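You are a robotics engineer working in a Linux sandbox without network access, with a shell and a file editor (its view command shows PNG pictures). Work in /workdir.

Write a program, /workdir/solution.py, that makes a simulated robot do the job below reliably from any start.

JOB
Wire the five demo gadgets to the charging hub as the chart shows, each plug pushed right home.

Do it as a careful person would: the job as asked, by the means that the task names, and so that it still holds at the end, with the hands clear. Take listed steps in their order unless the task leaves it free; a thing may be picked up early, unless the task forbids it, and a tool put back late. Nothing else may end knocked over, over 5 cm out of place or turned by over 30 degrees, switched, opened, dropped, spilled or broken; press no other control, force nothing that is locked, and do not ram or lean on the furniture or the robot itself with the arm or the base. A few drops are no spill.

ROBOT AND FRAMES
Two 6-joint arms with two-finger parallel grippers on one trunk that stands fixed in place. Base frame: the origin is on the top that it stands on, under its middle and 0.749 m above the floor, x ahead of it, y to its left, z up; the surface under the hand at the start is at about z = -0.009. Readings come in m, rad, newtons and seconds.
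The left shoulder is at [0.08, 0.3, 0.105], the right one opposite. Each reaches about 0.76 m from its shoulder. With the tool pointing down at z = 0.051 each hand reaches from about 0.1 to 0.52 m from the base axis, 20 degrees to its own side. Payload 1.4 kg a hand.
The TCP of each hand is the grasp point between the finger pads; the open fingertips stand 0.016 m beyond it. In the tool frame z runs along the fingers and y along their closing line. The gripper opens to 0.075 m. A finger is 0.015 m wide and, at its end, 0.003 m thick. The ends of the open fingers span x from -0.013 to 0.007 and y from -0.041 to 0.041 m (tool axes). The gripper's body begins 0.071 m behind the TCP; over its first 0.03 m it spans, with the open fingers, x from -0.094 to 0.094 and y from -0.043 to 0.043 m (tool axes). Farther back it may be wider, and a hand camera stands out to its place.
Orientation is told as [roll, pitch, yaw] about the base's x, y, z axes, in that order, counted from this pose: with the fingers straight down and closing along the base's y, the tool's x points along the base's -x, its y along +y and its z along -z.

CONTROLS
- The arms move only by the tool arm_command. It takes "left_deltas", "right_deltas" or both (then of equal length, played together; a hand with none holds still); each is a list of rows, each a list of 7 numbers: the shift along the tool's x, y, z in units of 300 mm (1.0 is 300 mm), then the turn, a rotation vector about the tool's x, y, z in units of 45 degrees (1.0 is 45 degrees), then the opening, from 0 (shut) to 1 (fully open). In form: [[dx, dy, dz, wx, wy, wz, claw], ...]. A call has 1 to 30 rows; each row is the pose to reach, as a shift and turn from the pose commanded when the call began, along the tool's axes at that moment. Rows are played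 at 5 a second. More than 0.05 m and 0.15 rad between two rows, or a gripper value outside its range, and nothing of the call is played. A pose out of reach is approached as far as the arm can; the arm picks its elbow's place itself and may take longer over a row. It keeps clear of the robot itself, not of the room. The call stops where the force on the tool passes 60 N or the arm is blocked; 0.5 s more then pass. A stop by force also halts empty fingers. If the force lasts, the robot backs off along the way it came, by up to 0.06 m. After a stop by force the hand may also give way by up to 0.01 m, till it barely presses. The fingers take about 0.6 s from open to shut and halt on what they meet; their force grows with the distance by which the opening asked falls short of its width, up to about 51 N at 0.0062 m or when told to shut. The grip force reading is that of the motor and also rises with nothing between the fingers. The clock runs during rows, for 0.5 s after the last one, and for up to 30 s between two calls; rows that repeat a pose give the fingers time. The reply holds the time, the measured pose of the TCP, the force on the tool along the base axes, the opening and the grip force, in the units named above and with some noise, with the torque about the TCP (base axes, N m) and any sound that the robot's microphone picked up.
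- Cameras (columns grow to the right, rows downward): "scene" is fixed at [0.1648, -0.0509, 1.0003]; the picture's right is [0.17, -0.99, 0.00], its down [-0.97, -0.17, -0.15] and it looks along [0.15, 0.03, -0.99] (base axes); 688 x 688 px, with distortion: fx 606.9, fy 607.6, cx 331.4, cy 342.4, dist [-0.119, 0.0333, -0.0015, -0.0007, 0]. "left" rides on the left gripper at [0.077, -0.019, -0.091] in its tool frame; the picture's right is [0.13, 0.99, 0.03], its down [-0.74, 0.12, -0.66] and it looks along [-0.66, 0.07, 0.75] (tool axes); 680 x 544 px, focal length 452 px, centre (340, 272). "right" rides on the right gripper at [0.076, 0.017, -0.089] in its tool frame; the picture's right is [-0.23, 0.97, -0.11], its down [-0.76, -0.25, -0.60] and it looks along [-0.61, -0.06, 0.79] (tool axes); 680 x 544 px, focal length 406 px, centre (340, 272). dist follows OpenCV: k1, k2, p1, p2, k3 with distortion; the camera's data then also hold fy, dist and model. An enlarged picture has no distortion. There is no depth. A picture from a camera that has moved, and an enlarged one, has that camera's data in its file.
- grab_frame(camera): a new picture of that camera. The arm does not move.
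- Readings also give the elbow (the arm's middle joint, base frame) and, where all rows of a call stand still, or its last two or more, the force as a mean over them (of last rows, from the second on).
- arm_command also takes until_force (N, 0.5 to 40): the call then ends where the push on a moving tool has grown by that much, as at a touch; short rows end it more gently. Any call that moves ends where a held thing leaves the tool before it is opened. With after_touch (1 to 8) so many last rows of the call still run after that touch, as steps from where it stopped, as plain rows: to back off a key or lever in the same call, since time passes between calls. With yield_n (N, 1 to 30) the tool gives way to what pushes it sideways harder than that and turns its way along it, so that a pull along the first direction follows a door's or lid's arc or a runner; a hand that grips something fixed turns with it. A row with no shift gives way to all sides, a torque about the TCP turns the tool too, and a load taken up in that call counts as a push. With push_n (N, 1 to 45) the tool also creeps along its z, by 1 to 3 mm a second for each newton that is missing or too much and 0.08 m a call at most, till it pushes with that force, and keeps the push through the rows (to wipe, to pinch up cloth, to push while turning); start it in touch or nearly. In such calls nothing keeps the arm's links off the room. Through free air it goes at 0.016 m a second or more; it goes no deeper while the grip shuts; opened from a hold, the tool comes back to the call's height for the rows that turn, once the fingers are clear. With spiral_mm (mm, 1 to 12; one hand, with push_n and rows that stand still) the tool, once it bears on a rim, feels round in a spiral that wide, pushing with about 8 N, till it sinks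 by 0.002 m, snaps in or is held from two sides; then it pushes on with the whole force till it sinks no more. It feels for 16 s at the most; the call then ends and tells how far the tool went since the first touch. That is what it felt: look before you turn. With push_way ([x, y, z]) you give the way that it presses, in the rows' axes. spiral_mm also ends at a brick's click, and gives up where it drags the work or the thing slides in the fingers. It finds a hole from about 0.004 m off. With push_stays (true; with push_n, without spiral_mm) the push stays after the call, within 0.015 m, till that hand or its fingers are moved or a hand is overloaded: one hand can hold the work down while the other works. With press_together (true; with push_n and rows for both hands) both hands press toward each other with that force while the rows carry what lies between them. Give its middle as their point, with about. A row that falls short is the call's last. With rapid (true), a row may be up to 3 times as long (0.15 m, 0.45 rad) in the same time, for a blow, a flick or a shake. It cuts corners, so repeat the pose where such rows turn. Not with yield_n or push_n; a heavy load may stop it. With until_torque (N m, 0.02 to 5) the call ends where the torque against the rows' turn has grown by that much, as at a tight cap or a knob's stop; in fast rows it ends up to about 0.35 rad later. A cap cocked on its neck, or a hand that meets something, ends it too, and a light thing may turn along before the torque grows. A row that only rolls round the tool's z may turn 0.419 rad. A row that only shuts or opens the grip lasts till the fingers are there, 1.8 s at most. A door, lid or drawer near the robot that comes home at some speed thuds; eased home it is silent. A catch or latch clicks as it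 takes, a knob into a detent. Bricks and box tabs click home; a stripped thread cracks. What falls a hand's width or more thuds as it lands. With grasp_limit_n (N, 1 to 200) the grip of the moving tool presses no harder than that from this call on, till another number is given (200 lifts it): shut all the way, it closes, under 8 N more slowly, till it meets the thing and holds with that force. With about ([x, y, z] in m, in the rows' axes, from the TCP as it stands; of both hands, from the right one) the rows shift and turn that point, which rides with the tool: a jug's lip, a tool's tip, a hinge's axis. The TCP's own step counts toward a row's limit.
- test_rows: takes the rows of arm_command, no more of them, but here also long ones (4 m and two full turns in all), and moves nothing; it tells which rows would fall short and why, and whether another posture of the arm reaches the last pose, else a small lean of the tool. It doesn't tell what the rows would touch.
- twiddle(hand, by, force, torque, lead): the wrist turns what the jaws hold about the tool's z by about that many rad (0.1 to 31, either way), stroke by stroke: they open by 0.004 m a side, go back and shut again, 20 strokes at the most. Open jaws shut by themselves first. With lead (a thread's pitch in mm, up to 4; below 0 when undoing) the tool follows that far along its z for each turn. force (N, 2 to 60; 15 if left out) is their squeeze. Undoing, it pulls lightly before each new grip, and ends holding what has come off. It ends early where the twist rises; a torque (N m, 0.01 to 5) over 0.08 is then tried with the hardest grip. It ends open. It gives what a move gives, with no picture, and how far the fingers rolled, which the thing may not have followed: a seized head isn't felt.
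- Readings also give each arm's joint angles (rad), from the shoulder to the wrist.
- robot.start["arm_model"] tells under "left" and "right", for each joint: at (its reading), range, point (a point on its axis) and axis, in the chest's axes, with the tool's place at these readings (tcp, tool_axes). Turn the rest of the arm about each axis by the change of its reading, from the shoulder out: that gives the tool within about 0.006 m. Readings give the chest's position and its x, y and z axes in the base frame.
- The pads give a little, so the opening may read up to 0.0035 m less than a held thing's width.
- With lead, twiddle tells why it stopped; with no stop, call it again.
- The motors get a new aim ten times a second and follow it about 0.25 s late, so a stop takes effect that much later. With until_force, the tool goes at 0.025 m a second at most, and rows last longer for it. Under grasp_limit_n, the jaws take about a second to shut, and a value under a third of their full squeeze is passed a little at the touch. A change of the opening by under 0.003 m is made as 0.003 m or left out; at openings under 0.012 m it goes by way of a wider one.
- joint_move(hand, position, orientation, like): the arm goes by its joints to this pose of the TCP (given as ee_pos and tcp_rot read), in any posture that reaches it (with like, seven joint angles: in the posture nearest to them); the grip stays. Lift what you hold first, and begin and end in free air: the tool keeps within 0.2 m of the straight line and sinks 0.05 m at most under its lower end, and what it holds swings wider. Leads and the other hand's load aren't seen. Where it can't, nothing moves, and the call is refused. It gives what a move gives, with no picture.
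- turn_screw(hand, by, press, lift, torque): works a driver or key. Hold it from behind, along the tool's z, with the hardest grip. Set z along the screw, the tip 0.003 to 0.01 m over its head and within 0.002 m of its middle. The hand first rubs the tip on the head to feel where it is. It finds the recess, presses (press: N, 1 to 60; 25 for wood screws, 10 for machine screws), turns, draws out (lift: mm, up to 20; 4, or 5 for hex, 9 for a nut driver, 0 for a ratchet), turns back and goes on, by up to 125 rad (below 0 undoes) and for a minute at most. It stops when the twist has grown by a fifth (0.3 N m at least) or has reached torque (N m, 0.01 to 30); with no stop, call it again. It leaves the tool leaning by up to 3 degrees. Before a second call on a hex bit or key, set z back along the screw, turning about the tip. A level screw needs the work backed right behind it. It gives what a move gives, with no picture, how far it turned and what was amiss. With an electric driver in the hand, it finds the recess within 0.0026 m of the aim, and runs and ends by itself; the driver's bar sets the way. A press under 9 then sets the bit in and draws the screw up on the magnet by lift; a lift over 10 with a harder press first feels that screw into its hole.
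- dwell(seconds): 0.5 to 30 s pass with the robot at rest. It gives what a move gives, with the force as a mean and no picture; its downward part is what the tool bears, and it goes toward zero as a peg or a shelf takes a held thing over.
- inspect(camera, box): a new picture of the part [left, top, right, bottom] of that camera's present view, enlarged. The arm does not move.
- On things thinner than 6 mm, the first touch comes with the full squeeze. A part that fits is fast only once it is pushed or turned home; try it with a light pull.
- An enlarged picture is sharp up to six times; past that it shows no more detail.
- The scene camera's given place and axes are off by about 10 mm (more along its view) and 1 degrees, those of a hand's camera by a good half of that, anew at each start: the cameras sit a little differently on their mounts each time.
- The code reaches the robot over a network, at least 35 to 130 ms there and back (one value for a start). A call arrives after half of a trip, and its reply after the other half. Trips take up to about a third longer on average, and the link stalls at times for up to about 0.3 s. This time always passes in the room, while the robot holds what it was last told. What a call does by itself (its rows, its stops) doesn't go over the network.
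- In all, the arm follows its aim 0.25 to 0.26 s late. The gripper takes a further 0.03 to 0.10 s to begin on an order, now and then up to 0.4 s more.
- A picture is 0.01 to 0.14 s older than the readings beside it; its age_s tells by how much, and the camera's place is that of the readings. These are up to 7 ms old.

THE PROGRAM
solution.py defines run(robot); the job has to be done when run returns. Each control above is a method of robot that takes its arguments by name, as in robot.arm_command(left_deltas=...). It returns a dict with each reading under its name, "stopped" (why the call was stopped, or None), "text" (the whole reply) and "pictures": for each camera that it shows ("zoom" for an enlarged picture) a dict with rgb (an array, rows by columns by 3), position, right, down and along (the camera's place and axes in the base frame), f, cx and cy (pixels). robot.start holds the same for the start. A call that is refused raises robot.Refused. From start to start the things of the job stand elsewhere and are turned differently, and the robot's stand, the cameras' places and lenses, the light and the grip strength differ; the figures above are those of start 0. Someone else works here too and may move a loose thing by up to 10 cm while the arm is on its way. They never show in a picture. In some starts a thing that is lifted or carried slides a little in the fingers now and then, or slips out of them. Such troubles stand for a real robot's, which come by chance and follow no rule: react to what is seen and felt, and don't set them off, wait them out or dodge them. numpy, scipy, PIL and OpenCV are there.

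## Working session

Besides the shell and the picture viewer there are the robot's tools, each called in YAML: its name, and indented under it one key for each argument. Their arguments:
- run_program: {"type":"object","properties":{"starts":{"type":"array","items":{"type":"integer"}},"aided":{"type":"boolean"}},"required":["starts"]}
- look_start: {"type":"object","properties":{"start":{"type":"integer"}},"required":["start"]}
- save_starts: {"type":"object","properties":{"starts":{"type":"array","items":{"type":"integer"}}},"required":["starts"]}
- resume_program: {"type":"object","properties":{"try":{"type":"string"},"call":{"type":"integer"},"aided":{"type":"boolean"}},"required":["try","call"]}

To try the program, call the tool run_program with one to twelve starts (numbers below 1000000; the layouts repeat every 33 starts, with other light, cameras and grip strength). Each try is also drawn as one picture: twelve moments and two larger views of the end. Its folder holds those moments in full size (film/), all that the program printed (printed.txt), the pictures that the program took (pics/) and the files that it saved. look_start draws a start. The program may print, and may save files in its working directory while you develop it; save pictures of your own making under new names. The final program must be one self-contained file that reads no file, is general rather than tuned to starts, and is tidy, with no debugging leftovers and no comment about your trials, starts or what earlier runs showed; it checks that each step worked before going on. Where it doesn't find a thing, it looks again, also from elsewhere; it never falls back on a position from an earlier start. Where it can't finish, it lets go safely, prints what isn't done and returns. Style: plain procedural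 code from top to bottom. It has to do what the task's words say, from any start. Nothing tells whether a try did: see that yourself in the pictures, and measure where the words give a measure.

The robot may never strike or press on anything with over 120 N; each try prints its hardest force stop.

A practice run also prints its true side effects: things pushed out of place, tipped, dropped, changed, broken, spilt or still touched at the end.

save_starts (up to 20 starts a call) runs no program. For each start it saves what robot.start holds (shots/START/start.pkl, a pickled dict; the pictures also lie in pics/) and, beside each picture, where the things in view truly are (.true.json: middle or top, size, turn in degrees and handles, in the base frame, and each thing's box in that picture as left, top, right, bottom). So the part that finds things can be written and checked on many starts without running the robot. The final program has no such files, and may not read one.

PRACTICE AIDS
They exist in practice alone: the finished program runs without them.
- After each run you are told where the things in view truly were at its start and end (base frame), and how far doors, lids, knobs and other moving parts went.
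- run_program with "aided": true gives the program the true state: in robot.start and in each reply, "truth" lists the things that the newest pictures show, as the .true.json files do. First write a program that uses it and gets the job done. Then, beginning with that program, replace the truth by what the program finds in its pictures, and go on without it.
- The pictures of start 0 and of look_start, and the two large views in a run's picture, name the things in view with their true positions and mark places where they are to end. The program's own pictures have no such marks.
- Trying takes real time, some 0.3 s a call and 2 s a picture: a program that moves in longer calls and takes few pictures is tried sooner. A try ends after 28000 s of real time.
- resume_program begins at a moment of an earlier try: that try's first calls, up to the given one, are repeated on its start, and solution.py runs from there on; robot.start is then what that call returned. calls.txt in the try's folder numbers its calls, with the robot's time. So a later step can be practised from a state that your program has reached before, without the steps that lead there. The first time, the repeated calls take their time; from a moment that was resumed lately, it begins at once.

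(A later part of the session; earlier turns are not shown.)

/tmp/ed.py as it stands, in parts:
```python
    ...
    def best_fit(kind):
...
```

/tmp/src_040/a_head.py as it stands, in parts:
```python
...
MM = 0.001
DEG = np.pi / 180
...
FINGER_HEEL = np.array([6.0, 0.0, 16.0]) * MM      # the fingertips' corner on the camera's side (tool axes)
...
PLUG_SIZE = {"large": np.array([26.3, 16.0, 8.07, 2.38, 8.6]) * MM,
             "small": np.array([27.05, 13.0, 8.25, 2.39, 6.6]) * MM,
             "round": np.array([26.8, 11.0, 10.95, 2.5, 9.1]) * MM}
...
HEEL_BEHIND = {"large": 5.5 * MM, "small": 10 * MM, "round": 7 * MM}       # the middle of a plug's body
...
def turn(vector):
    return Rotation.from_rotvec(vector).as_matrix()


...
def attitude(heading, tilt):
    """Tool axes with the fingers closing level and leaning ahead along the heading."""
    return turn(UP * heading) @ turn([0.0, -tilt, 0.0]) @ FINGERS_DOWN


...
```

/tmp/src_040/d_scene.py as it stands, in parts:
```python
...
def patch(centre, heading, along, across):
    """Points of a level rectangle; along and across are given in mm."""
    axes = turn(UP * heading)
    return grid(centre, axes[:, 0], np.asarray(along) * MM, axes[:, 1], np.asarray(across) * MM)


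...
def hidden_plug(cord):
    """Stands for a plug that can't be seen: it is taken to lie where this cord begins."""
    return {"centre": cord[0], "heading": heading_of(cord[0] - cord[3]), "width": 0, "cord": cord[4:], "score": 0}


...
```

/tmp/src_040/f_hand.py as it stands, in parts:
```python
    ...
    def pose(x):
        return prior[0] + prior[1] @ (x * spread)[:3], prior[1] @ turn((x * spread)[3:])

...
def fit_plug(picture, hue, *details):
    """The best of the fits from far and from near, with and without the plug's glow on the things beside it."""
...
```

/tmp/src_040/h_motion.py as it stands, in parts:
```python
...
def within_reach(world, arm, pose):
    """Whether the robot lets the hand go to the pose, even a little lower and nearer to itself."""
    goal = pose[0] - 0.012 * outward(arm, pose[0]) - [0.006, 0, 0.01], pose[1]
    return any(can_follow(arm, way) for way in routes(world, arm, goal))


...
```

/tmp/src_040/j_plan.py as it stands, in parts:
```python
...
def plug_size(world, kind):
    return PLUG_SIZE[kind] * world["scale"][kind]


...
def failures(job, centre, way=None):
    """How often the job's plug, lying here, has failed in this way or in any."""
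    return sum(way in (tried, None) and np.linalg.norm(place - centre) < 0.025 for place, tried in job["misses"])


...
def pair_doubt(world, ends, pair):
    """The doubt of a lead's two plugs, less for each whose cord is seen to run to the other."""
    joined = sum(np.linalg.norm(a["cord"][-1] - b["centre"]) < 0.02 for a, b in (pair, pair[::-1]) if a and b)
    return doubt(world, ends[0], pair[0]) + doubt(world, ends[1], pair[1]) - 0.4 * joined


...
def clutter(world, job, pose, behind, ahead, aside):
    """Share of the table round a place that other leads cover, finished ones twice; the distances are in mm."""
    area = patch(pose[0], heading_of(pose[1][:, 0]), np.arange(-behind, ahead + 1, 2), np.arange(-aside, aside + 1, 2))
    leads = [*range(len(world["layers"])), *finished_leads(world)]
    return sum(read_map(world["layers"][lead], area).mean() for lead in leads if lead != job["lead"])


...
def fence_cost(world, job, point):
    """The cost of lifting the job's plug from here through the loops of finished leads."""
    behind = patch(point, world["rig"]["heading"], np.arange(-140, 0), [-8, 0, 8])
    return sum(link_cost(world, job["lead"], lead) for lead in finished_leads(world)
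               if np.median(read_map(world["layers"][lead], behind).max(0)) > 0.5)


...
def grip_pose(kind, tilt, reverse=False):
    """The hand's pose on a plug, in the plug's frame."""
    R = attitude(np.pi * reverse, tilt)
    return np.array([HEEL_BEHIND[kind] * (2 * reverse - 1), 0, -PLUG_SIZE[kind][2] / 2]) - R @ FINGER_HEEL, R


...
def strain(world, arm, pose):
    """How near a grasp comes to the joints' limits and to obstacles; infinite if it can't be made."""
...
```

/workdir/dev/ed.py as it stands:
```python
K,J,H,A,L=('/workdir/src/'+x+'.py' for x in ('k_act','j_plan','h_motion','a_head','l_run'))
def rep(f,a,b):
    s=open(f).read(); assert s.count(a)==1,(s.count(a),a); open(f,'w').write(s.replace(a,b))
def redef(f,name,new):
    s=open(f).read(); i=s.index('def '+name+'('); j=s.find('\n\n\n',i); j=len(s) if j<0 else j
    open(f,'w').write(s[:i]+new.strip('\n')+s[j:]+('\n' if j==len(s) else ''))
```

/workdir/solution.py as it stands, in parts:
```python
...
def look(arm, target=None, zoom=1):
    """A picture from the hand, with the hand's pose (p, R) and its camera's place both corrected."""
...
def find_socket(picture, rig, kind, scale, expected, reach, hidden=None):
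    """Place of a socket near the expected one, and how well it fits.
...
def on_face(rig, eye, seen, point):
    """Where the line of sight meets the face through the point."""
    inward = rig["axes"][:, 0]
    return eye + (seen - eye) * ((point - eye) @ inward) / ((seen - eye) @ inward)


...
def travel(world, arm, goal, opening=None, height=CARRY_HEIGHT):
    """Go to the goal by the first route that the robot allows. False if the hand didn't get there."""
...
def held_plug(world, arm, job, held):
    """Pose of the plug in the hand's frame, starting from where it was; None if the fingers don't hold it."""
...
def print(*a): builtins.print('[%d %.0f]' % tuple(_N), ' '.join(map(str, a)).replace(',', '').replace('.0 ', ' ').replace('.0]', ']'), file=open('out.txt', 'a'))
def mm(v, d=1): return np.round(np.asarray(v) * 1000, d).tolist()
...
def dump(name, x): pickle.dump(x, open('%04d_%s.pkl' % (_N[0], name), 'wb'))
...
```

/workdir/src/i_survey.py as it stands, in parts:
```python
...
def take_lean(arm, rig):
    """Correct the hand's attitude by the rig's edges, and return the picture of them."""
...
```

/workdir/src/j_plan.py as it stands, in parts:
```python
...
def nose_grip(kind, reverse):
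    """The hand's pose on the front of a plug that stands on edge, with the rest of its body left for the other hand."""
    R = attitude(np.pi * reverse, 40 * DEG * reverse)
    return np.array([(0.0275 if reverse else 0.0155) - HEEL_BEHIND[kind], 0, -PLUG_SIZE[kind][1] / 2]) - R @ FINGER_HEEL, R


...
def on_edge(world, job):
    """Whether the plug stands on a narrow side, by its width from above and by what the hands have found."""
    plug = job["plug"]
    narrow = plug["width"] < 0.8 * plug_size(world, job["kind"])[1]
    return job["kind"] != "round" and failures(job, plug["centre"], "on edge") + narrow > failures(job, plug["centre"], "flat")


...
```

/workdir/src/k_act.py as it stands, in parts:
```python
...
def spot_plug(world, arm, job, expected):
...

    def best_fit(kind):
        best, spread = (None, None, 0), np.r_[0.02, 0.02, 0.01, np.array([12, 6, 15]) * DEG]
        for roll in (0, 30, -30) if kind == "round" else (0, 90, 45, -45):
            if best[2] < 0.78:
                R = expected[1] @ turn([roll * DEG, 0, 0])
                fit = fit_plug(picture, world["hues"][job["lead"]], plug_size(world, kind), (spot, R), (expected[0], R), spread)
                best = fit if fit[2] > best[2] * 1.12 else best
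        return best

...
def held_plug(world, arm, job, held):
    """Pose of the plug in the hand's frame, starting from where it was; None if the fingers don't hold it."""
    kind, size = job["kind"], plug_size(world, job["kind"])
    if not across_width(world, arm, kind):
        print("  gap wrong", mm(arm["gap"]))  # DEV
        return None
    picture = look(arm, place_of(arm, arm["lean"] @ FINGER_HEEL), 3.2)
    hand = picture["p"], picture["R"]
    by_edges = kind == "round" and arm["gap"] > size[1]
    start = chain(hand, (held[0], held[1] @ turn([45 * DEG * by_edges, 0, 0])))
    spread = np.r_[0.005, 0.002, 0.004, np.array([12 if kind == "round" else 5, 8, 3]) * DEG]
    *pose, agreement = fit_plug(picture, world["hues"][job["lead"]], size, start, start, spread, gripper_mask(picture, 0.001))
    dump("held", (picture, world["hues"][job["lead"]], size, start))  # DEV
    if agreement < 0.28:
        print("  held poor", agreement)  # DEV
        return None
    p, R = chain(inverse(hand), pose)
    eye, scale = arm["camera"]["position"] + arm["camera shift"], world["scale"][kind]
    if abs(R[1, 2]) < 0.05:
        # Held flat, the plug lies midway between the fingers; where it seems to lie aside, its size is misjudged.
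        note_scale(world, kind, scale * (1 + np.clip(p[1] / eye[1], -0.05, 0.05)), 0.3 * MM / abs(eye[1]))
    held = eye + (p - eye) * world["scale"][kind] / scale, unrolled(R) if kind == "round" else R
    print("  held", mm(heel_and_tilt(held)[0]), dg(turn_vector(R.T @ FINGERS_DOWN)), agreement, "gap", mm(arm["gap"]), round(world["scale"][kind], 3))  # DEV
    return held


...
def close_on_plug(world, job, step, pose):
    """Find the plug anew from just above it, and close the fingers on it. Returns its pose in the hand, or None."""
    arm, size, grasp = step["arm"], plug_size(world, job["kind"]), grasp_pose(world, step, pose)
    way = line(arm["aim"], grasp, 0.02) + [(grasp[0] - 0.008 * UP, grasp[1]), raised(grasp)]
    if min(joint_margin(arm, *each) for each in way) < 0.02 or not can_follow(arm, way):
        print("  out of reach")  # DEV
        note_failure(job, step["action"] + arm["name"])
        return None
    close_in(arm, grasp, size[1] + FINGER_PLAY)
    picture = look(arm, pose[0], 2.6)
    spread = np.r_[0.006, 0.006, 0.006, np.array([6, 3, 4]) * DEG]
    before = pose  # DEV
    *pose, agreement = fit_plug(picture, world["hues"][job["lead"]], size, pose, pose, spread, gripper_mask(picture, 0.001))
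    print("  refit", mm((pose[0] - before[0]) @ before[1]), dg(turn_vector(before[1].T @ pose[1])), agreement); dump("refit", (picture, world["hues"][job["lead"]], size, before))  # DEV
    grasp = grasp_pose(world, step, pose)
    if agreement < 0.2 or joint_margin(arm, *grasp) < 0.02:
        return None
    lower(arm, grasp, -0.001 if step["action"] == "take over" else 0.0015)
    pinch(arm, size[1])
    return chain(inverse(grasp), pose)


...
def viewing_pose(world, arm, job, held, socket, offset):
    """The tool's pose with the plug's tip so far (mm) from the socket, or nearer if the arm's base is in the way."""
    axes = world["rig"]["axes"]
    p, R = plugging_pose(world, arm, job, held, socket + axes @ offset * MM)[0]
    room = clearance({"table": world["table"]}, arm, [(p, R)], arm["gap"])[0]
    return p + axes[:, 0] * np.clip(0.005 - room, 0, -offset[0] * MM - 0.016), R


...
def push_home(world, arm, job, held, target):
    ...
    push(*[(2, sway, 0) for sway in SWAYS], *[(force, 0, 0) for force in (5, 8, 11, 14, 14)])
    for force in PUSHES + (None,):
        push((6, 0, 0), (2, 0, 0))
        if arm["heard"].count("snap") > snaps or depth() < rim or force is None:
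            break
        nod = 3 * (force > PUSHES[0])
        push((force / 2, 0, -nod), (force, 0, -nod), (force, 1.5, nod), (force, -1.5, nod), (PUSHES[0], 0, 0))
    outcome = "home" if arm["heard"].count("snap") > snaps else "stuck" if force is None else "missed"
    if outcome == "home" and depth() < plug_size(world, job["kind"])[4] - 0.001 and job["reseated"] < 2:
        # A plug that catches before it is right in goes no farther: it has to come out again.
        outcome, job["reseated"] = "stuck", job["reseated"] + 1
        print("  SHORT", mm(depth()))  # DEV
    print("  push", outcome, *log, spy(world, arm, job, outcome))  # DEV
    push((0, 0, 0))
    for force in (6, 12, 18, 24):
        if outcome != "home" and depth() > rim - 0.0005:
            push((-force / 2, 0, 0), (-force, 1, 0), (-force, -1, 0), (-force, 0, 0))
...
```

View /tmp/v.png

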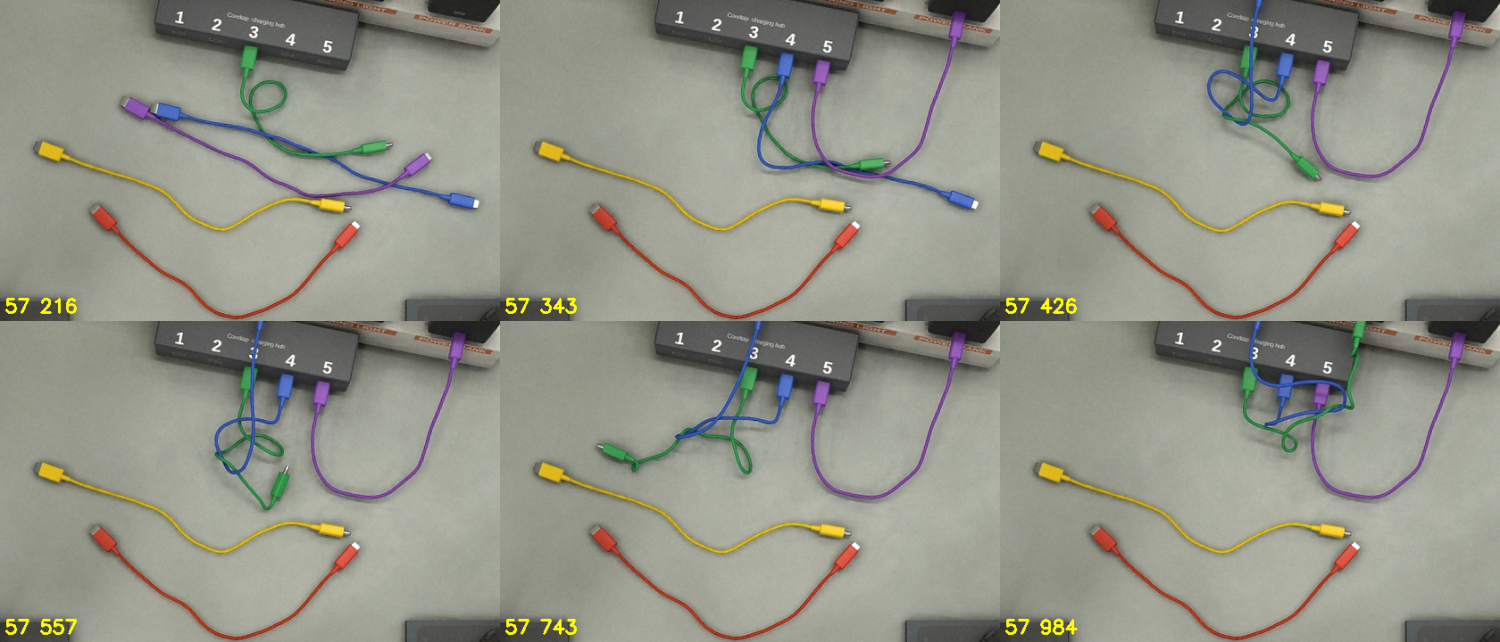

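```bash
cd /workdir && ./lg.sh 040_start57 'lower|ORDER|lean|spot|refit' 150 | awk '$1>=1089 && $1<=1175' | grep -v held; ls runs/040_start57 | grep first | tail -9; ls runs/040_start65 | grep first | awk '$1>"0411" && $1<"0490"'; grep -n "def find_socket" -A42 src/e_rig.py
```

```text
1089 JOB red large turn 0 ([196 149] 45 15.8 1.7) truth ([193 148 -5] 45 90) ('plug in' 'right' 0.14 [0 -36 0] None)
1109 socket [2.5 0.7 1.7] 0.66
1114 socket [18.8 -9.5 -23.7] 0.56
1119 socket [26.1 -13.7 -14.6] 0.51
1124 socket [0.7 0.2 1.7] 0.99
1129 sight [-0.7 -3.8 -6.9] [0.5 -2 -6.2] [-0.3 -1.5 -4.5] [-0 0.9 -1.8] [-0.5 -0.2 -2.6]
1130 close [-0 -0.5 1.9] 0.8
1134 poke [0.3 -0.5 -2.3] [0.6 1.1 0.7] [0.6 0.1 1.1] [0.3 -0 0.3]
1136 push missed (2 3.5 -5 -1.2) (2 0.4 -4.6 -1.7) 
1143 socket [0.9 0.5 2.2] 0.67
1148 socket [17.2 -9.8 -23.1] 0.53
1153 socket [36.9 7.3 2.2] 0.55
1158 socket [0.1 0 1.8] 0.68
1159 sight [0.1 -1 0.3]
1160 close [0 -0.5 2.3] 0.79
1163 poke [0.4 2.2 -0.1] [0.1 -1 -1.4] [-0.5 -0.4 -0.2]
1167 heard: snap
1167 push home (2 5.6 0.6 0.2) (2 2.6 -0.2 -0.2) (19 11 0.6 0.9) (2 8.1 -0.3 -0.2) 
1170 => True
1175 JOB red small turn 0 ([169 -131] -78 13.3 1.7) truth ([166 -128 -5] -78 90) ('plug in' 'left' 0 [0 -43 0] None)
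1109_first.pkl
1114_first.pkl
1119_first.pkl
1124_first.pkl
1143_first.pkl
1148_first.pkl
1153_first.pkl
1158_first.pkl
1195_first.pkl
0436_first.pkl
0441_first.pkl
0461_first.pkl
0466_first.pkl
83:def find_socket(picture, rig, kind, scale, expected, reach, hidden=None):
84-    """Place of a socket near the expected one, and how well it fits.
85-
86-    Its distance is taken from its size or, where a mask tells what the fingers hide of it, left as expected.
87-    """
88-    across, step = rig["axes"][:, 1], 0.15 * MM
89-    span = np.arange(-reach - 0.009, reach + 0.009, step)
90-    face = grid(expected, UP, span, across, span)
91-    image, pixels, whole = picture["rgb"].astype(np.float32), project(picture, face), hidden is None
92-    hidden = cord_mask(picture) if whole else hidden | cord_mask(picture)
93-    sizes = scale * (np.arange(0.85, 1.17, 0.03) if whole else np.ones(1))
94-    scores, scales = socket_scores(sample(image, pixels), step, kind, sizes, sample(hidden, pixels) > 0)
95-    scores[np.linalg.norm(face - expected, axis=2) > reach] = 0
96-    best = np.unravel_index(scores.argmax(), scores.shape)
97-    centre, seen_scale = face[best], scales[best]
98-    points, normals = socket_edge(kind)
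99-    offsets = np.arange(-0.5, 0.51, 0.02) * MM
100-    grey = cv2.GaussianBlur(image.mean(2), (0, 0), 0.7)
101-    design = np.column_stack([normals[:, 2], (points * normals).sum(2)[:, 2] / points.max() * whole])
102-    for _ in range(2):
103-        flat = (points * seen_scale).reshape(40, 1, 2) + normals.reshape(40, 1, 2) * offsets[:, None]
104-        pixels = project(picture, centre + flat @ [across, UP])
105-        profiles = sample(grey, pixels).reshape(8, 5, -1).mean(1)
106-        found = offsets[ndimage.gaussian_filter1d(profiles, 3, order=1).argmax(1)]
107-        weights = (sample(hidden, pixels).reshape(8, -1).mean(1) < 0.3) / 0.05
108-        x = optimize.least_squares(lambda x: np.r_[(design @ x - found / MM) * weights, x], np.zeros(3), loss="soft_l1").x * MM
109-        centre, seen_scale = centre + x[:2] @ [across, UP], seen_scale + x[2] / points.max()
110-    picture["dbg"] = centre + (points * seen_scale)[weights > 0].reshape(-1, 2) @ [across, UP], found - design @ x, seen_scale  # DEV
111-    return picture["position"] + (centre - picture["position"]) * scale / seen_scale, scores[best]
112-
113-
114-def on_face(rig, eye, seen, point):
115-    """Where the line of sight meets the face through the point."""
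116-    inward = rig["axes"][:, 0]
117-    return eye + (seen - eye) * ((point - eye) @ inward) / ((seen - eye) @ inward)
118-
119-
120-def find_ports(picture, rig):
121-    """Place of the hub's middle port, from the row of five, and how well the row fits."""
122-    step = 0.25 * MM
123-    face = grid(rig["origin"] + UP * PORT_HEIGHT, UP, np.arange(-0.05, 0.05, step), rig["axes"][:, 1], np.arange(-0.18, 0.18, step))
124-    image = sample(picture["rgb"].astype(np.float32), project(picture, face))
125-    unseen = ndimage.minimum_filter(image.max(2), (20, 50)) == 0
```

```bash
cd /workdir && python3 dev/v.py 040_start57 1109 1114 1119 1124 1130 1158 c3 && cp /tmp/v.png /tmp/v1.png && python3 dev/v.py 040_start65 436 441 461 466 c4 && python3 -c "
import cv2,numpy as np
a,b=cv2.imread('/tmp/v1.png'),cv2.imread('/tmp/v.png'); W=1300
r=lambda x:cv2.resize(x,(W,int(x.shape[0]*W/x.shape[1])),interpolation=cv2.INTER_AREA)
cv2.imwrite('/tmp/v.png',np.vstack([r(a),r(b)]))"
```

```text
(no output)
```

View /tmp/v.png

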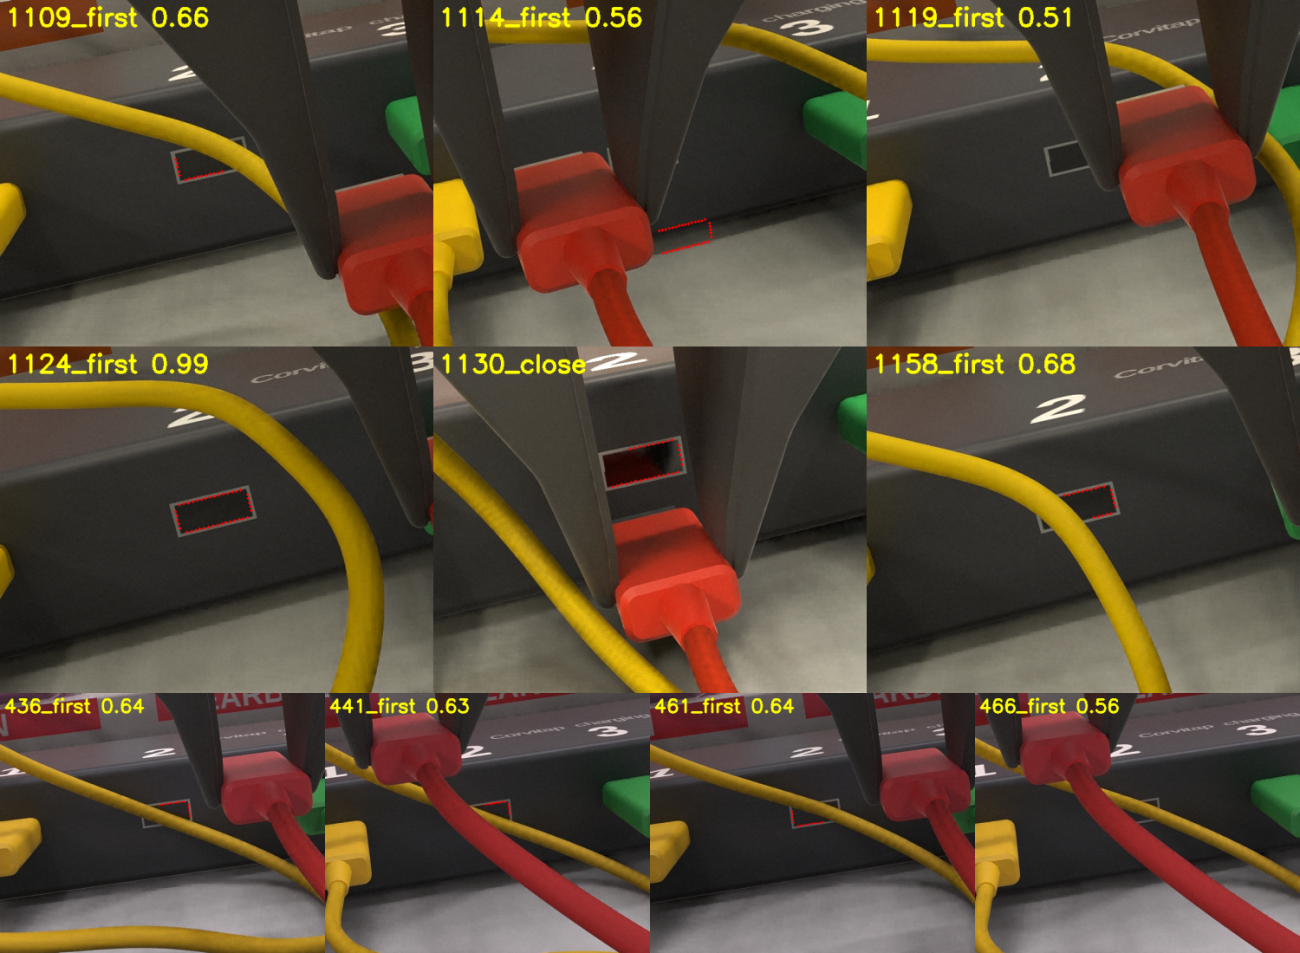

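```bash
cd /workdir && cat > /tmp/e.py <<'E'
exec(open('/workdir/dev/ed.py').read())
redef(K,'first_look','''
def first_look(world, arm, job, held):
    """Hold the plug aside and find its socket. Returns the plug's pose in the hand, the socket and the camera's place.

    A socket that cords hide from all sides is taken to be in line with the others, until it is seen from close by.
    """
    rig, kind, aside = world["rig"], job["kind"], -np.sign(arm["camera"]["position"][1])
    expected, best = arm["origin"] + rig["axes"] @ job["socket"], (0.63, None, None)
    for offset in ([-35, 24 * aside, 13 if kind == "large" else 20], [-35, -38 * aside, 30], [-30, 40 * aside, 25],
                   [-45, 25 * aside, 45]):
        travel(world, arm, viewing_pose(world, arm, job, held, expected, offset))
        take_lean(arm, rig)
        seen = held_plug(world, arm, job, held)
        picture = look(arm, expected, 3.5)
        socket, score = find_socket(picture, rig, kind, world["scale"][kind], expected, 0.017)
        print("  socket", mm((socket - expected) @ rig["axes"]), round(float(score), 2)); dump("first", (picture, rig, kind, world["scale"][kind], expected))  # DEV
        if score < 0.8:
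            socket = on_face(rig, picture["position"], socket, expected)
        confirmed = best[1] is not None and np.linalg.norm(((socket - best[1]) @ rig["axes"])[1:]) < 0.006
        best = max(best, (score, socket, picture["position"]), key=lambda sighting: sighting[0])
        if arm["gap"] < 0.006 or (seen and (best[0] > 0.75 or confirmed)):
            break
    return (seen, expected, picture["position"]) if best[1] is None else (seen, *best[1:])
''')
E
python3 /tmp/e.py
cat > final.sh <<'E'
#!/bin/bash
# final build: src without the DEV lines
python3 - "$@" <<'P'
import glob,sys
s='\n\n\n'.join(open(f).read().strip('\n') for f in sorted(glob.glob('/workdir/src/*.py')))+'\n'
s=''.join(l for l in s.splitlines(True) if not l.rstrip().endswith('# DEV'))
compile(s,'solution.py','exec'); open(sys.argv[1] if sys.argv[1:] else '/workdir/solution.py','w').write(s)
P
E
chmod +x final.sh; ./final.sh /tmp/final.py; wc /tmp/final.py; python3 -m pyflakes /tmp/final.py 2>&1 | head; grep -n -E '\b(mm|dg|dump|report|spy|tru)\(|DEV|dbg|traceback|truth' /tmp/final.py | head; awk 'length>120' /tmp/final.py | wc -l; grep -n 'print(' /tmp/final.py; cat src/i_survey.py | grep -v '# DEV'
```

```text
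  2087  13998 106755 /tmp/final.py
python3.13: No module named pyflakes
23
2069:            print(f"Broke off a step for {job['name']}: {trouble}")
2080:        print(f"Nothing is wired: could not find {missing}.")
2087:            print(f"Not plugged in: {job['name']}.")
# ---------------------------------------------------------------- taking stock

def calibrate_hand(world, arm):
    """Find where the fingertips really are in the hand camera's view."""
    pictures = []
    for x, y in ((0.19, 0.14), (0.19, 0.08), (0.22, 0.18), (0.16, 0.12), (0.15, 0.06), (0.2, 0.22)):
        travel(world, arm, (np.array([x, y * arm["side"], 0.11]), attitude(-90 * DEG * arm["side"], 5 * DEG)), 0.04)
        pictures.append(look(arm, place_of(arm, FINGER_HEEL), 1.8))
        shift = fingertip_offset(pictures[-2:], arm["gap"]) if len(pictures) > 1 else None
        if shift is not None:
            arm["camera shift"] = shift
            return True
    return False


def take_lean(arm, rig):
    """Correct the hand's attitude by the rig's edges, and return the picture of them."""
    arm["lean"] = np.eye(3)
    picture = look(arm)
    arm["leans"].append(picture["R"].T @ lean_of_hand(picture, rig))
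    arm["lean"] = turn(np.median(arm["leans"], 0))
    rotation = picture["R"] @ arm["lean"] @ picture["R"].T
    return moved(picture, (picture["p"] - rotation @ picture["p"], rotation))


def face_rig(world, arm, place, tilt):
    """Go to about this place in the rig's frame, looking into the sockets."""
    rig = world["rig"]
    for aside in np.arange(0, 0.2, 0.01) * arm["side"]:
        pose = chain((rig["origin"], rig["axes"]), (np.add(place, [0, aside, 0]), attitude(-aside / 0.25, tilt)))
        if joint_margin(arm, *pose) > 0.15:
            break
    travel(world, arm, pose, 0.04)


def inspect_gadget(arm, rig, expected):
    """Place and kind of the socket near the expected place, and the name under it; None if there is none."""
    picture = look(arm, expected - 0.012 * UP, 2.8)
    found = {kind: find_socket(picture, rig, kind, 1, expected, 0.016) for kind in ("small", "round")}
    kind = max(found, key=lambda kind: found[kind][1])
    socket = on_face(rig, picture["position"], found[kind][0], expected)
    name = read_label(picture, rig, socket)
    if found[kind][1] < 0.65 or name is None:
        return None
    scale = np.linalg.norm(socket - picture["position"]) / np.linalg.norm(found[kind][0] - picture["position"])
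    return {"socket": socket, "kind": kind, "scale": scale, "names": [name]}


def survey(world, arm, attempt):
    """Find the hub as this arm reckons places, and the three gadgets on its side."""
    rig, side = world["rig"], int(arm["side"])
    face_rig(world, arm, [-0.085 + 0.01 * attempt, (0.04 + 0.02 * attempt) * side, 0.105], 33 * DEG)
    port, score = find_ports(take_lean(arm, rig), rig)
    if score < 0.5:
        return False
    face_rig(world, arm, [-0.07, (GADGET_SOCKET[1] - 0.015 * attempt) * side, 0.125], 48 * DEG)
    take_lean(arm, rig)
    for miscount in (0, 1, -1):
        origin = port + rig["axes"] @ [0, miscount * rig["pitch"], -PORT_HEIGHT]
        for k in (side, 2 * side, 0):
            gadget = inspect_gadget(arm, rig, origin + rig["axes"] @ (GADGET_SOCKET * [1, k, 1]))
            if gadget is None:
                break
            names = gadget["names"] + world["gadgets"].get(k, {}).get("names", [])
            world["gadgets"][k] = dict(gadget, socket=(gadget["socket"] - origin) @ rig["axes"], names=names)
        else:
            arm["origin"] = origin
            return True
    return False


def chart_pictures(world):
    """One picture of the chart after another: from above, then from the hands."""
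    rig, view = world["rig"], world["view"]
    middle = rig["origin"] + rig["axes"] @ CHART
    for zoom in (1.4, 1.05):
        yield enlarge(world["robot"], "scene", view, project(view, middle), zoom)
    for x, aside, tilt in ((0.25, -0.04, 68), (0.22, -0.08, 60), (0.2, 0, 75), (0.2, -0.04, 52)):
        for arm in world["arms"]:
            p = np.array([x, 0.16 * arm["side"], 0.3])
            travel(world, arm, (p, attitude(heading_of(middle + [0, aside, 0] - p), tilt * DEG)), FULL_OPENING)
            picture = look(arm)
            park(world, arm)
            yield picture


def find_chart(world):
    """The hue of each row's lead, and the gadget whose label bears the name beside it; None if it can't be read."""
    gadgets, likeness = list(world["gadgets"].values()), -1
    for picture in chart_pictures(world):
        for chart in filter(None, (read_chart(picture, world["rig"], palest) for palest in (0.3, 0.4, 0.5, 0.22))):
            seen = [[np.max(np.dot(gadget["names"], name)) for gadget in gadgets] for name in chart[1]]
            likeness = np.maximum(likeness, seen)
            rows, chosen = optimize.linear_sum_assignment(-likeness)
            if np.sort(likeness[rows, chosen])[1] > 0.55:
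                return chart[0], [gadgets[k] for k in chosen]
    return None


def list_jobs(rig, gadgets):
    """One job for each plug: its lead, the kind of plug and its socket in the rig's frame."""
    jobs = []
    for row, gadget in enumerate(gadgets):
        port = np.array([0, (2 - row) * rig["pitch"], PORT_HEIGHT])
        for end, kind, socket in (("hub", "large", port), ("gadget", gadget["kind"], gadget["socket"])):
            jobs.append({"name": f"the {end} end of lead {row + 1}", "lead": row, "kind": kind,
                         "socket": socket, "plug": None, "done": False, "turns": 0, "reseated": 0, "misses": []})
    return jobs


def locate_hub(world):
    """Find the hub from above. Returns the pictures that show it, or None."""
    for pixel_size in (0.7 * MM, 0.5 * MM):
        tiles = take_tiles(world, TABLE_MAP[60:480:10, 150:-150:10], pixel_size)
        rig = find_hub(tiles)
        if rig:
            world["rig"] = rig
            return tiles
    return None


def take_stock(world):
    """Find the hub, the gadgets and what the chart asks for. Returns what could not be found, if anything."""
    for arm in world["arms"]:
        move(arm, np.array([0.25, arm["p"][1], 0.17]), attitude(0, 15 * DEG))
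        park(world, arm)
    tiles, views = locate_hub(world), []
    if not tiles:
        return "the hub"
    for arm in world["arms"]:
        if not calibrate_hand(world, arm):
            return f"the {arm['name']} hand's fingertips"
        views.append((arm, table_views(world, arm)))
    rig = world["rig"]
    errors, correction = joint_errors(rig, tiles, views)
    for arm, own in zip(world["arms"], errors):
        true_up(arm, own)
    world["view's error"], tiles = correction, [moved(tile, correction) for tile in tiles]
    rig.update(find_hub(tiles) or {})
    note_scale(world, "large", rig["pitch"] / PORT_PITCH, 0.008)
    for first in (0, 1):
        for arm in world["arms"]:
            if not any(survey(world, arm, attempt) for attempt in range(first, 4)):
                return "the sockets"
            park(world, arm)
        chart = find_chart(world)
        if chart:
            break
    else:
        return "the chart"
    for gadget in world["gadgets"].values():
        note_scale(world, gadget["kind"], gadget["scale"], 0.025)
    world["hues"] = lead_hues(tiles, rig, chart[0])
    world["table"] = rig["origin"][2] = np.mean([arm["origin"][2] for arm in world["arms"]])
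    world["jobs"] = list_jobs(rig, chart[1])
    return None
```

```bash
cd /workdir && grep -c "A socket that cords hide" src/k_act.py; for f in src/*.py; do grep -n -v '# DEV' $f | awk -v f=$f '{l=$0; sub(/^[0-9]+:/,"",l); if (length(l)>120) print f":"$0}'; done
```

```text
1
src/e_rig.py:72:    rises = [np.tanh(steepness / 0.04) * np.maximum(slope @ n.astype(np.float32) / steepness, 0) ** 3 for n in normals[:, 2]]
src/e_rig.py:108:        x = optimize.least_squares(lambda x: np.r_[(design @ x - found / MM) * weights, x], np.zeros(3), loss="soft_l1").x * MM
src/e_rig.py:123:    face = grid(rig["origin"] + UP * PORT_HEIGHT, UP, np.arange(-0.05, 0.05, step), rig["axes"][:, 1], np.arange(-0.18, 0.18, step))
src/e_rig.py:131:        for pitch in range(int((nearness - 0.02) * rig["pitch"] / step), int((nearness + 0.02) * rig["pitch"] / step) + 1):
src/f_hand.py:8:    return np.vstack([np.column_stack([np.full(20, x - length / 2), corners + (radius - cut) * ways]) for x, cut in rings])
src/f_hand.py:119:    pairs = [(a, b) for a, b in itertools.combinations(tips, 2) if abs(a[2] - b[2]) < 0.003 and abs(a[1] - b[1]) > 0.7 * gap]
src/h_motion.py:129:    """The aim that winds up the joints' springs so that a point of the tool, held at this pose, pushes with this force."""
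src/j_plan.py:73:                pair = min(itertools.permutations((hidden_plug(cord), None)), key=lambda pair: pair_doubt(world, ends, pair))
src/j_plan.py:181:    """Low for a plug that can be taken now without linking two leads, burying one or hanging a cord over a free port."""
src/j_plan.py:213:    return np.array([(0.0275 if reverse else 0.0155) - HEEL_BEHIND[kind], 0, -PLUG_SIZE[kind][1] / 2]) - R @ FINGER_HEEL, R
src/j_plan.py:249:    return job["kind"] != "round" and failures(job, plug["centre"], "on edge") + narrow > failures(job, plug["centre"], "flat")
src/j_plan.py:289:    for centre in patch(rig["origin"], rig["heading"], np.arange(-75, -230, -25), np.arange(-275, 276, 25)).reshape(-1, 3):
src/j_plan.py:291:        cost += 3 * np.linalg.norm(centre - plug["centre"]) + 0.4 * failures(job, centre) + fence_cost(world, job, centre)
src/j_plan.py:321:        landing, end = (lying(world, centre - far * turn(UP * heading)[:, 0], heading) for far in (distance, distance + length))
src/j_plan.py:337:    """The other hand's step of taking the plug from the giver, who holds it flat in the air; None if they can't meet."""
src/j_plan.py:359:            yield cost + 25 * clutter(world, job, pose, 24, 16, 9) + fence_cost(world, job, pose[0]), action, pose, length
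src/j_plan.py:369:    """Each way to take the job's plug: its cost, the action, the arm, the grip, where it grips and how far down the cord."""
src/j_plan.py:380:                yield cost + extra, action, arm, grip_pose(kind, tilt * DEG, reverse), (p, R @ turn([roll * DEG, 0, 0])), length
src/k_act.py:46:                fit = fit_plug(picture, world["hues"][job["lead"]], plug_size(world, kind), (spot, R), (expected[0], R), spread)
src/k_act.py:77:    *pose, agreement = fit_plug(picture, world["hues"][job["lead"]], size, start, start, spread, gripper_mask(picture, 0.001))
src/k_act.py:118:    *pose, agreement = fit_plug(picture, world["hues"][job["lead"]], size, pose, pose, spread, gripper_mask(picture, 0.001))
src/k_act.py:129:    """Take the plug by its body, again if it is to be plugged in and sits badly. Returns its pose in the hand, or None."""
src/k_act.py:202:    start = next((start for start in starts if strain(world, arm, start) < 0.7 and within_reach(world, arm, start)), None)
```

```bash
cd /workdir && sed -n '66,80p;120,138p' src/e_rig.py && cat > /tmp/e.py <<'E'
exec(open('/workdir/dev/ed.py').read())
E_,F='/workdir/src/e_rig.py','/workdir/src/f_hand.py'
rep(E_,''' / steepness, 0) ** 3 for n in normals[:, 2]]''',''' / steepness, 0) ** 3
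             for n in normals[:, 2]]''')
rep(E_,''' * weights, x], np.zeros(3), loss="soft_l1").x * MM''',''' * weights, x], np.zeros(3),
                                   loss="soft_l1").x * MM''')
rep(E_,'''np.arange(-0.05, 0.05, step), rig["axes"][:, 1], np.arange(-0.18, 0.18, step))''','''np.arange(-0.05, 0.05, step),
                rig["axes"][:, 1], np.arange(-0.18, 0.18, step))''')
rep(E_,'''        for pitch in range(int((nearness - 0.02) * rig["pitch"] / step), int((nearness + 0.02) * rig["pitch"] / step) + 1):''','''        least, most = (int((nearness + change) * rig["pitch"] / step) for change in (-0.02, 0.02))
        for pitch in range(least, most + 1):''')
rep(F,''' * ways]) for x, cut in rings])''',''' * ways])
                      for x, cut in rings])''')
rep(F,'''itertools.combinations(tips, 2) if abs''','''itertools.combinations(tips, 2)
             if abs''')
rep(H,'''so that a point of the tool, held at this pose, pushes with this force."""''','''so that a point of the tool, held at this pose, pushes so hard."""''')
rep(J,'''                pair = min(itertools.permutations((hidden_plug(cord), None)), key=lambda pair: pair_doubt(world, ends, pair))''','''                pairs = itertools.permutations((hidden_plug(cord), None))
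                pair = min(pairs, key=lambda pair: pair_doubt(world, ends, pair))''')
rep(J,'''without linking two leads, burying one or hanging a cord over a free port."""''','''without linking two leads, burying one or hiding a free port."""''')
rep(J,'''    R = attitude(np.pi * reverse, 40 * DEG * reverse)
    return np.array([(0.0275 if reverse else 0.0155) - HEEL_BEHIND[kind], 0, -PLUG_SIZE[kind][1] / 2]) - R @ FINGER_HEEL, R''','''    R, ahead = attitude(np.pi * reverse, 40 * DEG * reverse), 0.0275 if reverse else 0.0155
    return np.array([ahead - HEEL_BEHIND[kind], 0, -PLUG_SIZE[kind][1] / 2]) - R @ FINGER_HEEL, R''')
rep(J,'''    plug = job["plug"]
    narrow = plug["width"] < 0.8 * plug_size(world, job["kind"])[1]
    return job["kind"] != "round" and failures(job, plug["centre"], "on edge") + narrow > failures(job, plug["centre"], "flat")''','''    centre, narrow = job["plug"]["centre"], job["plug"]["width"] < 0.8 * plug_size(world, job["kind"])[1]
    return job["kind"] != "round" and failures(job, centre, "on edge") + narrow > failures(job, centre, "flat")''')
rep(J,'''    for centre in patch(rig["origin"], rig["heading"], np.arange(-75, -230, -25), np.arange(-275, 276, 25)).reshape(-1, 3):''','''    centres = patch(rig["origin"], rig["heading"], np.arange(-75, -230, -25), np.arange(-275, 276, 25))
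    for centre in centres.reshape(-1, 3):''')
rep(J,''' + 0.4 * failures(job, centre) + fence_cost(world, job, centre)
        cost += 1.5''',''' + 0.4 * failures(job, centre)
        cost += fence_cost(world, job, centre) + 1.5''')
rep(J,'''heading) for far in (distance, distance + length))''','''heading)
                        for far in (distance, distance + length))''')
rep(J,'''"""The other hand's step of taking the plug from the giver, who holds it flat in the air; None if they can't meet."""''','''"""The other hand's step of taking the plug that the giver holds flat in the air; None if they can't meet."""''')
rep(J,'''            yield cost + 25 * clutter(world, job, pose, 24, 16, 9) + fence_cost(world, job, pose[0]), action, pose, length''','''            cost += 25 * clutter(world, job, pose, 24, 16, 9) + fence_cost(world, job, pose[0])
            yield cost, action, pose, length''')
rep(J,'''"""Each way to take the job's plug: its cost, the action, the arm, the grip, where it grips and how far down the cord."""''','''"""Each way to take the job's plug: its cost, the action, arm and grip, the spot and how far off that is."""''')
rep(J,'''            for arm in world["arms"]:
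                yield cost + extra, action, arm, grip_pose(kind, tilt * DEG, reverse), (p, R @ turn([roll * DEG, 0, 0])), length''','''            grip, spot = grip_pose(kind, tilt * DEG, reverse), (p, R @ turn([roll * DEG, 0, 0]))
            for arm in world["arms"]:
                yield cost + extra, action, arm, grip, spot, length''')
rep(K,'''    def best_fit(kind):
''','''    def best_fit(kind):
        hue, size = world["hues"][job["lead"]], plug_size(world, kind)
''')
rep(K,'''fit_plug(picture, world["hues"][job["lead"]], plug_size(world, kind), (spot, R)''','''fit_plug(picture, hue, size, (spot, R)''')
rep(K,'''    kind, size = job["kind"], plug_size(world, job["kind"])
    if not across''','''    kind, hue, size = job["kind"], world["hues"][job["lead"]], plug_size(world, job["kind"])
    if not across''')
rep(K,'''fit_plug(picture, world["hues"][job["lead"]], size, start, start''','''fit_plug(picture, hue, size, start, start''')
rep(K,'''    spread = np.r_[0.006, 0.006, 0.006, np.array([6, 3, 4]) * DEG]''','''    hue, spread = world["hues"][job["lead"]], np.r_[0.006, 0.006, 0.006, np.array([6, 3, 4]) * DEG]''')
rep(K,'''fit_plug(picture, world["hues"][job["lead"]], size, pose, pose''','''fit_plug(picture, hue, size, pose, pose''')
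rep(K,'''"""Take the plug by its body, again if it is to be plugged in and sits badly. Returns its pose in the hand, or None."""''','''"""Take the plug by its body, again if it sits badly for plugging in. Returns its pose in the hand, or None."""''')
rep(K,'''next((start for start in starts if strain(world, arm, start) < 0.7 and within_reach(world, arm, start)), None)''','''next((each for each in starts if strain(world, arm, each) < 0.7 and within_reach(world, arm, each)), None)''')
E
python3 /tmp/e.py; ./final.sh /tmp/final.py; awk 'length>120' /tmp/final.py | wc -l
cat > dev/lint.py <<'E'
"""undefined / unused names in a built file"""
import ast,builtins,symtable,sys,re
src=open(sys.argv[1]).read(); top=symtable.symtable(src,'s','exec')
G={s.get_name() for s in top.get_symbols() if s.is_assigned() or s.is_imported() or s.is_namespace()}
def walk(t):
    for s in t.get_symbols():
        if s.is_global() and s.get_name() not in G and not hasattr(builtins,s.get_name()): print('undefined',t.get_name(),s.get_name())
    for c in t.get_children(): walk(c)
walk(top)
for n in sorted(G):
    if len(re.findall(r'\b'+n+r'\b',src))<2: print('unused global',n)
for f in ast.walk(ast.parse(src)):
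    if isinstance(f,ast.FunctionDef):
        loads={n.id for n in ast.walk(f) if isinstance(n,ast.Name) and isinstance(n.ctx,ast.Load)}
        for n in {n.id for n in ast.walk(f) if isinstance(n,ast.Name) and isinstance(n.ctx,ast.Store)}|{a.arg for a in f.args.args}:
            if n not in loads and n!='_': print('unused local',f.name,n)
E
python3 dev/lint.py /tmp/final.py; ./build.sh; timeout 550 python3 dev/mock.py 1 2>&1 | tail -5
```

```text
def socket_scores(image, step, kind, scales, unseen=False):
    """How well a socket's light rim fits at each pixel of a squared-up face, and at which scale."""
    light = np.log(cv2.GaussianBlur(image.mean(2), (0, 0), 1) + 10)
    slope = np.dstack(np.gradient(light)[::-1])
    steepness = np.linalg.norm(slope, axis=2) + 1e-6
    points, normals = socket_edge(kind)
    rises = [np.tanh(steepness / 0.04) * np.maximum(slope @ n.astype(np.float32) / steepness, 0) ** 3 for n in normals[:, 2]]
    rises = np.where(unseen, np.float32(0.5), rises)
    scores = []
    for scale in scales:
        shifts = -np.round(points * scale / step).astype(int)
        stretches = np.sort([np.mean([np.roll(rise, shift, (1, 0)) for shift in stretch], 0)
                             for rise, stretch in zip(rises, shifts)], axis=0)
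        scores.append(0.6 * stretches.mean(0) + 0.4 * stretches[:2].mean(0))
    return np.max(scores, 0), scales[np.argmax(scores, 0)]
def find_ports(picture, rig):
    """Place of the hub's middle port, from the row of five, and how well the row fits."""
    step = 0.25 * MM
    face = grid(rig["origin"] + UP * PORT_HEIGHT, UP, np.arange(-0.05, 0.05, step), rig["axes"][:, 1], np.arange(-0.18, 0.18, step))
    image = sample(picture["rgb"].astype(np.float32), project(picture, face))
    unseen = ndimage.minimum_filter(image.max(2), (20, 50)) == 0
    best = (None, 0)
    for nearness in np.arange(0.8, 1.25, 0.04):
        scores, _ = socket_scores(image, step, "large", np.array([nearness * rig["pitch"] / PORT_PITCH]))
        scores = cv2.GaussianBlur(cv2.dilate(scores, np.ones((5, 5))), (0, 0), 1)
        scores[unseen] = 0.45
        for pitch in range(int((nearness - 0.02) * rig["pitch"] / step), int((nearness + 0.02) * rig["pitch"] / step) + 1):
            row = np.mean([np.roll(scores, k * pitch, 1) for k in range(-2, 3)], 0)
            if row.max() > best[1]:
                seen = face[np.unravel_index(row.argmax(), row.shape)]
                best = picture["position"] + (seen - picture["position"]) * rig["pitch"] / (pitch * step), row.max()
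    return best


0
unused local cord_mask count
unused local read_chart count
      2 Not 1.
      2 Not 3.
      2 Not 5.
     96 RESULT False
      6 RESULT True
```

```bash
cd /workdir && grep -n 'count, ' src/c_cam.py src/d_scene.py src/e_rig.py src/g_chart.py; cat dev/mock.py | head -50
```

```text
src/e_rig.py:21:    count, labels, stats, _ = cv2.connectedComponentsWithStats(vivid)
src/g_chart.py:21:    count, labels, stats, _ = cv2.connectedComponentsWithStats((saturation > palest).astype(np.uint8))
src/g_chart.py:57:    count, labels, stats, _ = cv2.connectedComponentsWithStats((sample(saturation, pixels) > 0.35).astype(np.uint8))
"""Smoke test of solution.py's control flow with a fake robot and faked perception results."""
import pickle,os,sys,random,numpy as np
os.makedirs('/tmp/mock',exist_ok=True); os.chdir('/tmp/mock'); os.system('rm -f /tmp/mock/*')
G={'__name__':'x'}; exec(compile(open('/workdir/solution.py').read(),'/workdir/solution.py','exec'),G)
G['dump']=lambda *a:None
random.seed(int(sys.argv[1]) if len(sys.argv)>1 else 0)
D=pickle.load(open('/workdir/runs/017_start0/D.pkl','rb')); S=D['start']
Rot=G['Rotation']
class Robot:
    start=S
    class Refused(Exception): pass
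    def __init__(s):
        s.A={n:G['make_arm'](s,n) for n in('left','right')}; s.t=0; s.w=0.0141
    def reply(s,text=''):
        r=dict(S,t=s.t,text=text,stopped=None)
        for n,a in s.A.items():
            r[n+'_ee_pos']=a['p'].tolist(); r[n+'_tcp_rot']=Rot.from_matrix(a['R']@G['FINGERS_DOWN']).as_euler('xyz').tolist(); r[n+'_gripper_width']=a['gap']
        return r
    def arm_command(s,**k):
        for n,a in s.A.items():
            rows=k.get(n+'_deltas')
            if rows is None: continue
            assert 1<=len(rows)<=30
            x=np.vstack([np.zeros(7),rows]); assert (x[:,6]>=0).all() and (x[:,6]<=1).all()
            assert np.linalg.norm(np.diff(x[:,:3],axis=0),axis=1).max()*0.3<0.05
            W=Rot.from_rotvec(x[:,3:6]*np.pi/4); assert (W[:-1].inv()*W[1:]).magnitude().max()<0.15
            a['p'],a['R']=a['p']+a['R']@x[-1,:3]*0.3,a['R']@W[-1].as_matrix(); a['gap']=x[-1,6]*0.075 or s.w; s.t+=0.5+0.2*len(rows)
        return s.reply('heard: snap' if random.random()<0.15 else 'heard: pop' if random.random()<0.005 else '')
    def test_rows(s,**k):
        (n,rows),=k.items(); assert 1<=len(rows)<=30
        return {'text':n[:-7]+' hand would fall short' if random.random()<0.05 else 'ok'}
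    def dwell(s,**k): return s.reply()
    def cam(s,c): return S['pictures']['scene'] if c=='scene' else G['moved'](s.A[c]['camera'],(s.A[c]['p'],s.A[c]['R']))
    def grab_frame(s,camera): return {'text':'','pictures':{camera:s.cam(camera)}}
    def inspect(s,camera,box): return {'text':'','pictures':{'zoom':D['chart'] if camera=='scene' else s.cam(camera)}}
R=Robot()
def fake(name,f,real=2):
    o=G[name]; n=[0]
    def g(*a,**k):
        n[0]+=1
        if n[0]<=real or random.random()<0.01: o(*a,**k)
        return f(*a,**k)
    G[name]=g
def cache(name,key):
    o=G[name]; c={}
    def g(*a):
        k=key(*a)
        if k not in c: c[k]=o(*a)
        return c[k]
    G[name]=g
```

```bash
cd /workdir && sed -i '21s/count, labels/_, labels/' src/e_rig.py src/g_chart.py && ./final.sh /tmp/final.py && python3 dev/lint.py /tmp/final.py; python3 dev/res.py 250 040_start65 489 && ./build.sh xres && sed -i 's/plug_size(world, job\["kind"\])\[4\] - 0.001 and job/plug_size(world, job["kind"])[4] + 0.01 and job/' solution.py && grep -c '\[4\] + 0.01 and job' solution.py
```

```text
040_start65 call 489 t 605
1
```

resume_program:
  try: "040_start65"
  call: 486
  aided: true

```text
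start 65: the program ran to its end; ended at 877 s after 221 calls; force stops 0; side effects: none; picture: runs/043_start65/film.png
truly, at the start (base frame, m): yellow lead middle [0.275, 0.215, -0.007]; yellow large plug middle [0.218, 0.37, -0.006], turned 36.0 degrees; yellow round plug middle [0.295, 0.043, -0.004], turned -173.0 degrees; red lead middle [0.238, 0.113, -0.007]; red large plug middle [0.219, 0.281, -0.006], turned 3.0 degrees; red small plug middle [0.262, -0.054, -0.006], turned -170.0 degrees; green lead middle [0.286, 0.052, -0.007]; green large plug middle [0.254, 0.22, -0.006], turned 11.0 degrees; green round plug middle [0.318, -0.119, -0.004], turned -169.0 degrees; blue lead middle [0.235, -0.034, -0.008]; blue large plug middle [0.18, 0.127, -0.006], turned 19.0 degrees; blue small plug middle [0.29, -0.196, -0.006], turned -161.0 degrees; purple lead middle [0.098, 0.068, -0.008]; purple large plug middle [0.161, 0.223, -0.006], turned -11.0 degrees; purple small plug middle [0.09, -0.09, -0.006], turned -157.0 degrees; camera module middle [0.426, -0.289, 0.004], turned -77.0 degrees
truly, at the end (base frame, m): yellow lead middle [0.267, 0.165, 0.015]; yellow large plug middle [0.278, 0.199, 0.009], turned -80.0 degrees; yellow round plug middle [0.33, 0.232, 0.057], turned -37.0 degrees; red lead middle [0.222, 0.226, 0.038]; red large plug middle [0.288, 0.158, 0.009], turned -78.0 degrees; red small plug middle [0.307, 0.334, 0.055], turned -77.0 degrees; green lead middle [0.259, 0.04, 0.015]; green large plug middle [0.298, 0.118, 0.009], turned -77.0 degrees; green round plug middle [0.378, 0.03, 0.057], turned -76.0 degrees; blue lead middle [0.238, -0.045, -0.002]; blue large plug middle [0.307, 0.078, 0.01],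 turned -77.0 degrees; blue small plug middle [0.288, -0.194, -0.006], turned -142.0 degrees; purple lead middle [0.095, 0.071, -0.008]; purple large plug middle [0.16, 0.225, -0.006], turned -19.0 degrees; purple small plug middle [0.09, -0.09, -0.006], turned -160.0 degrees; chassis middle [0.343, -0.452, 0.001], turned -83.0 degrees
```

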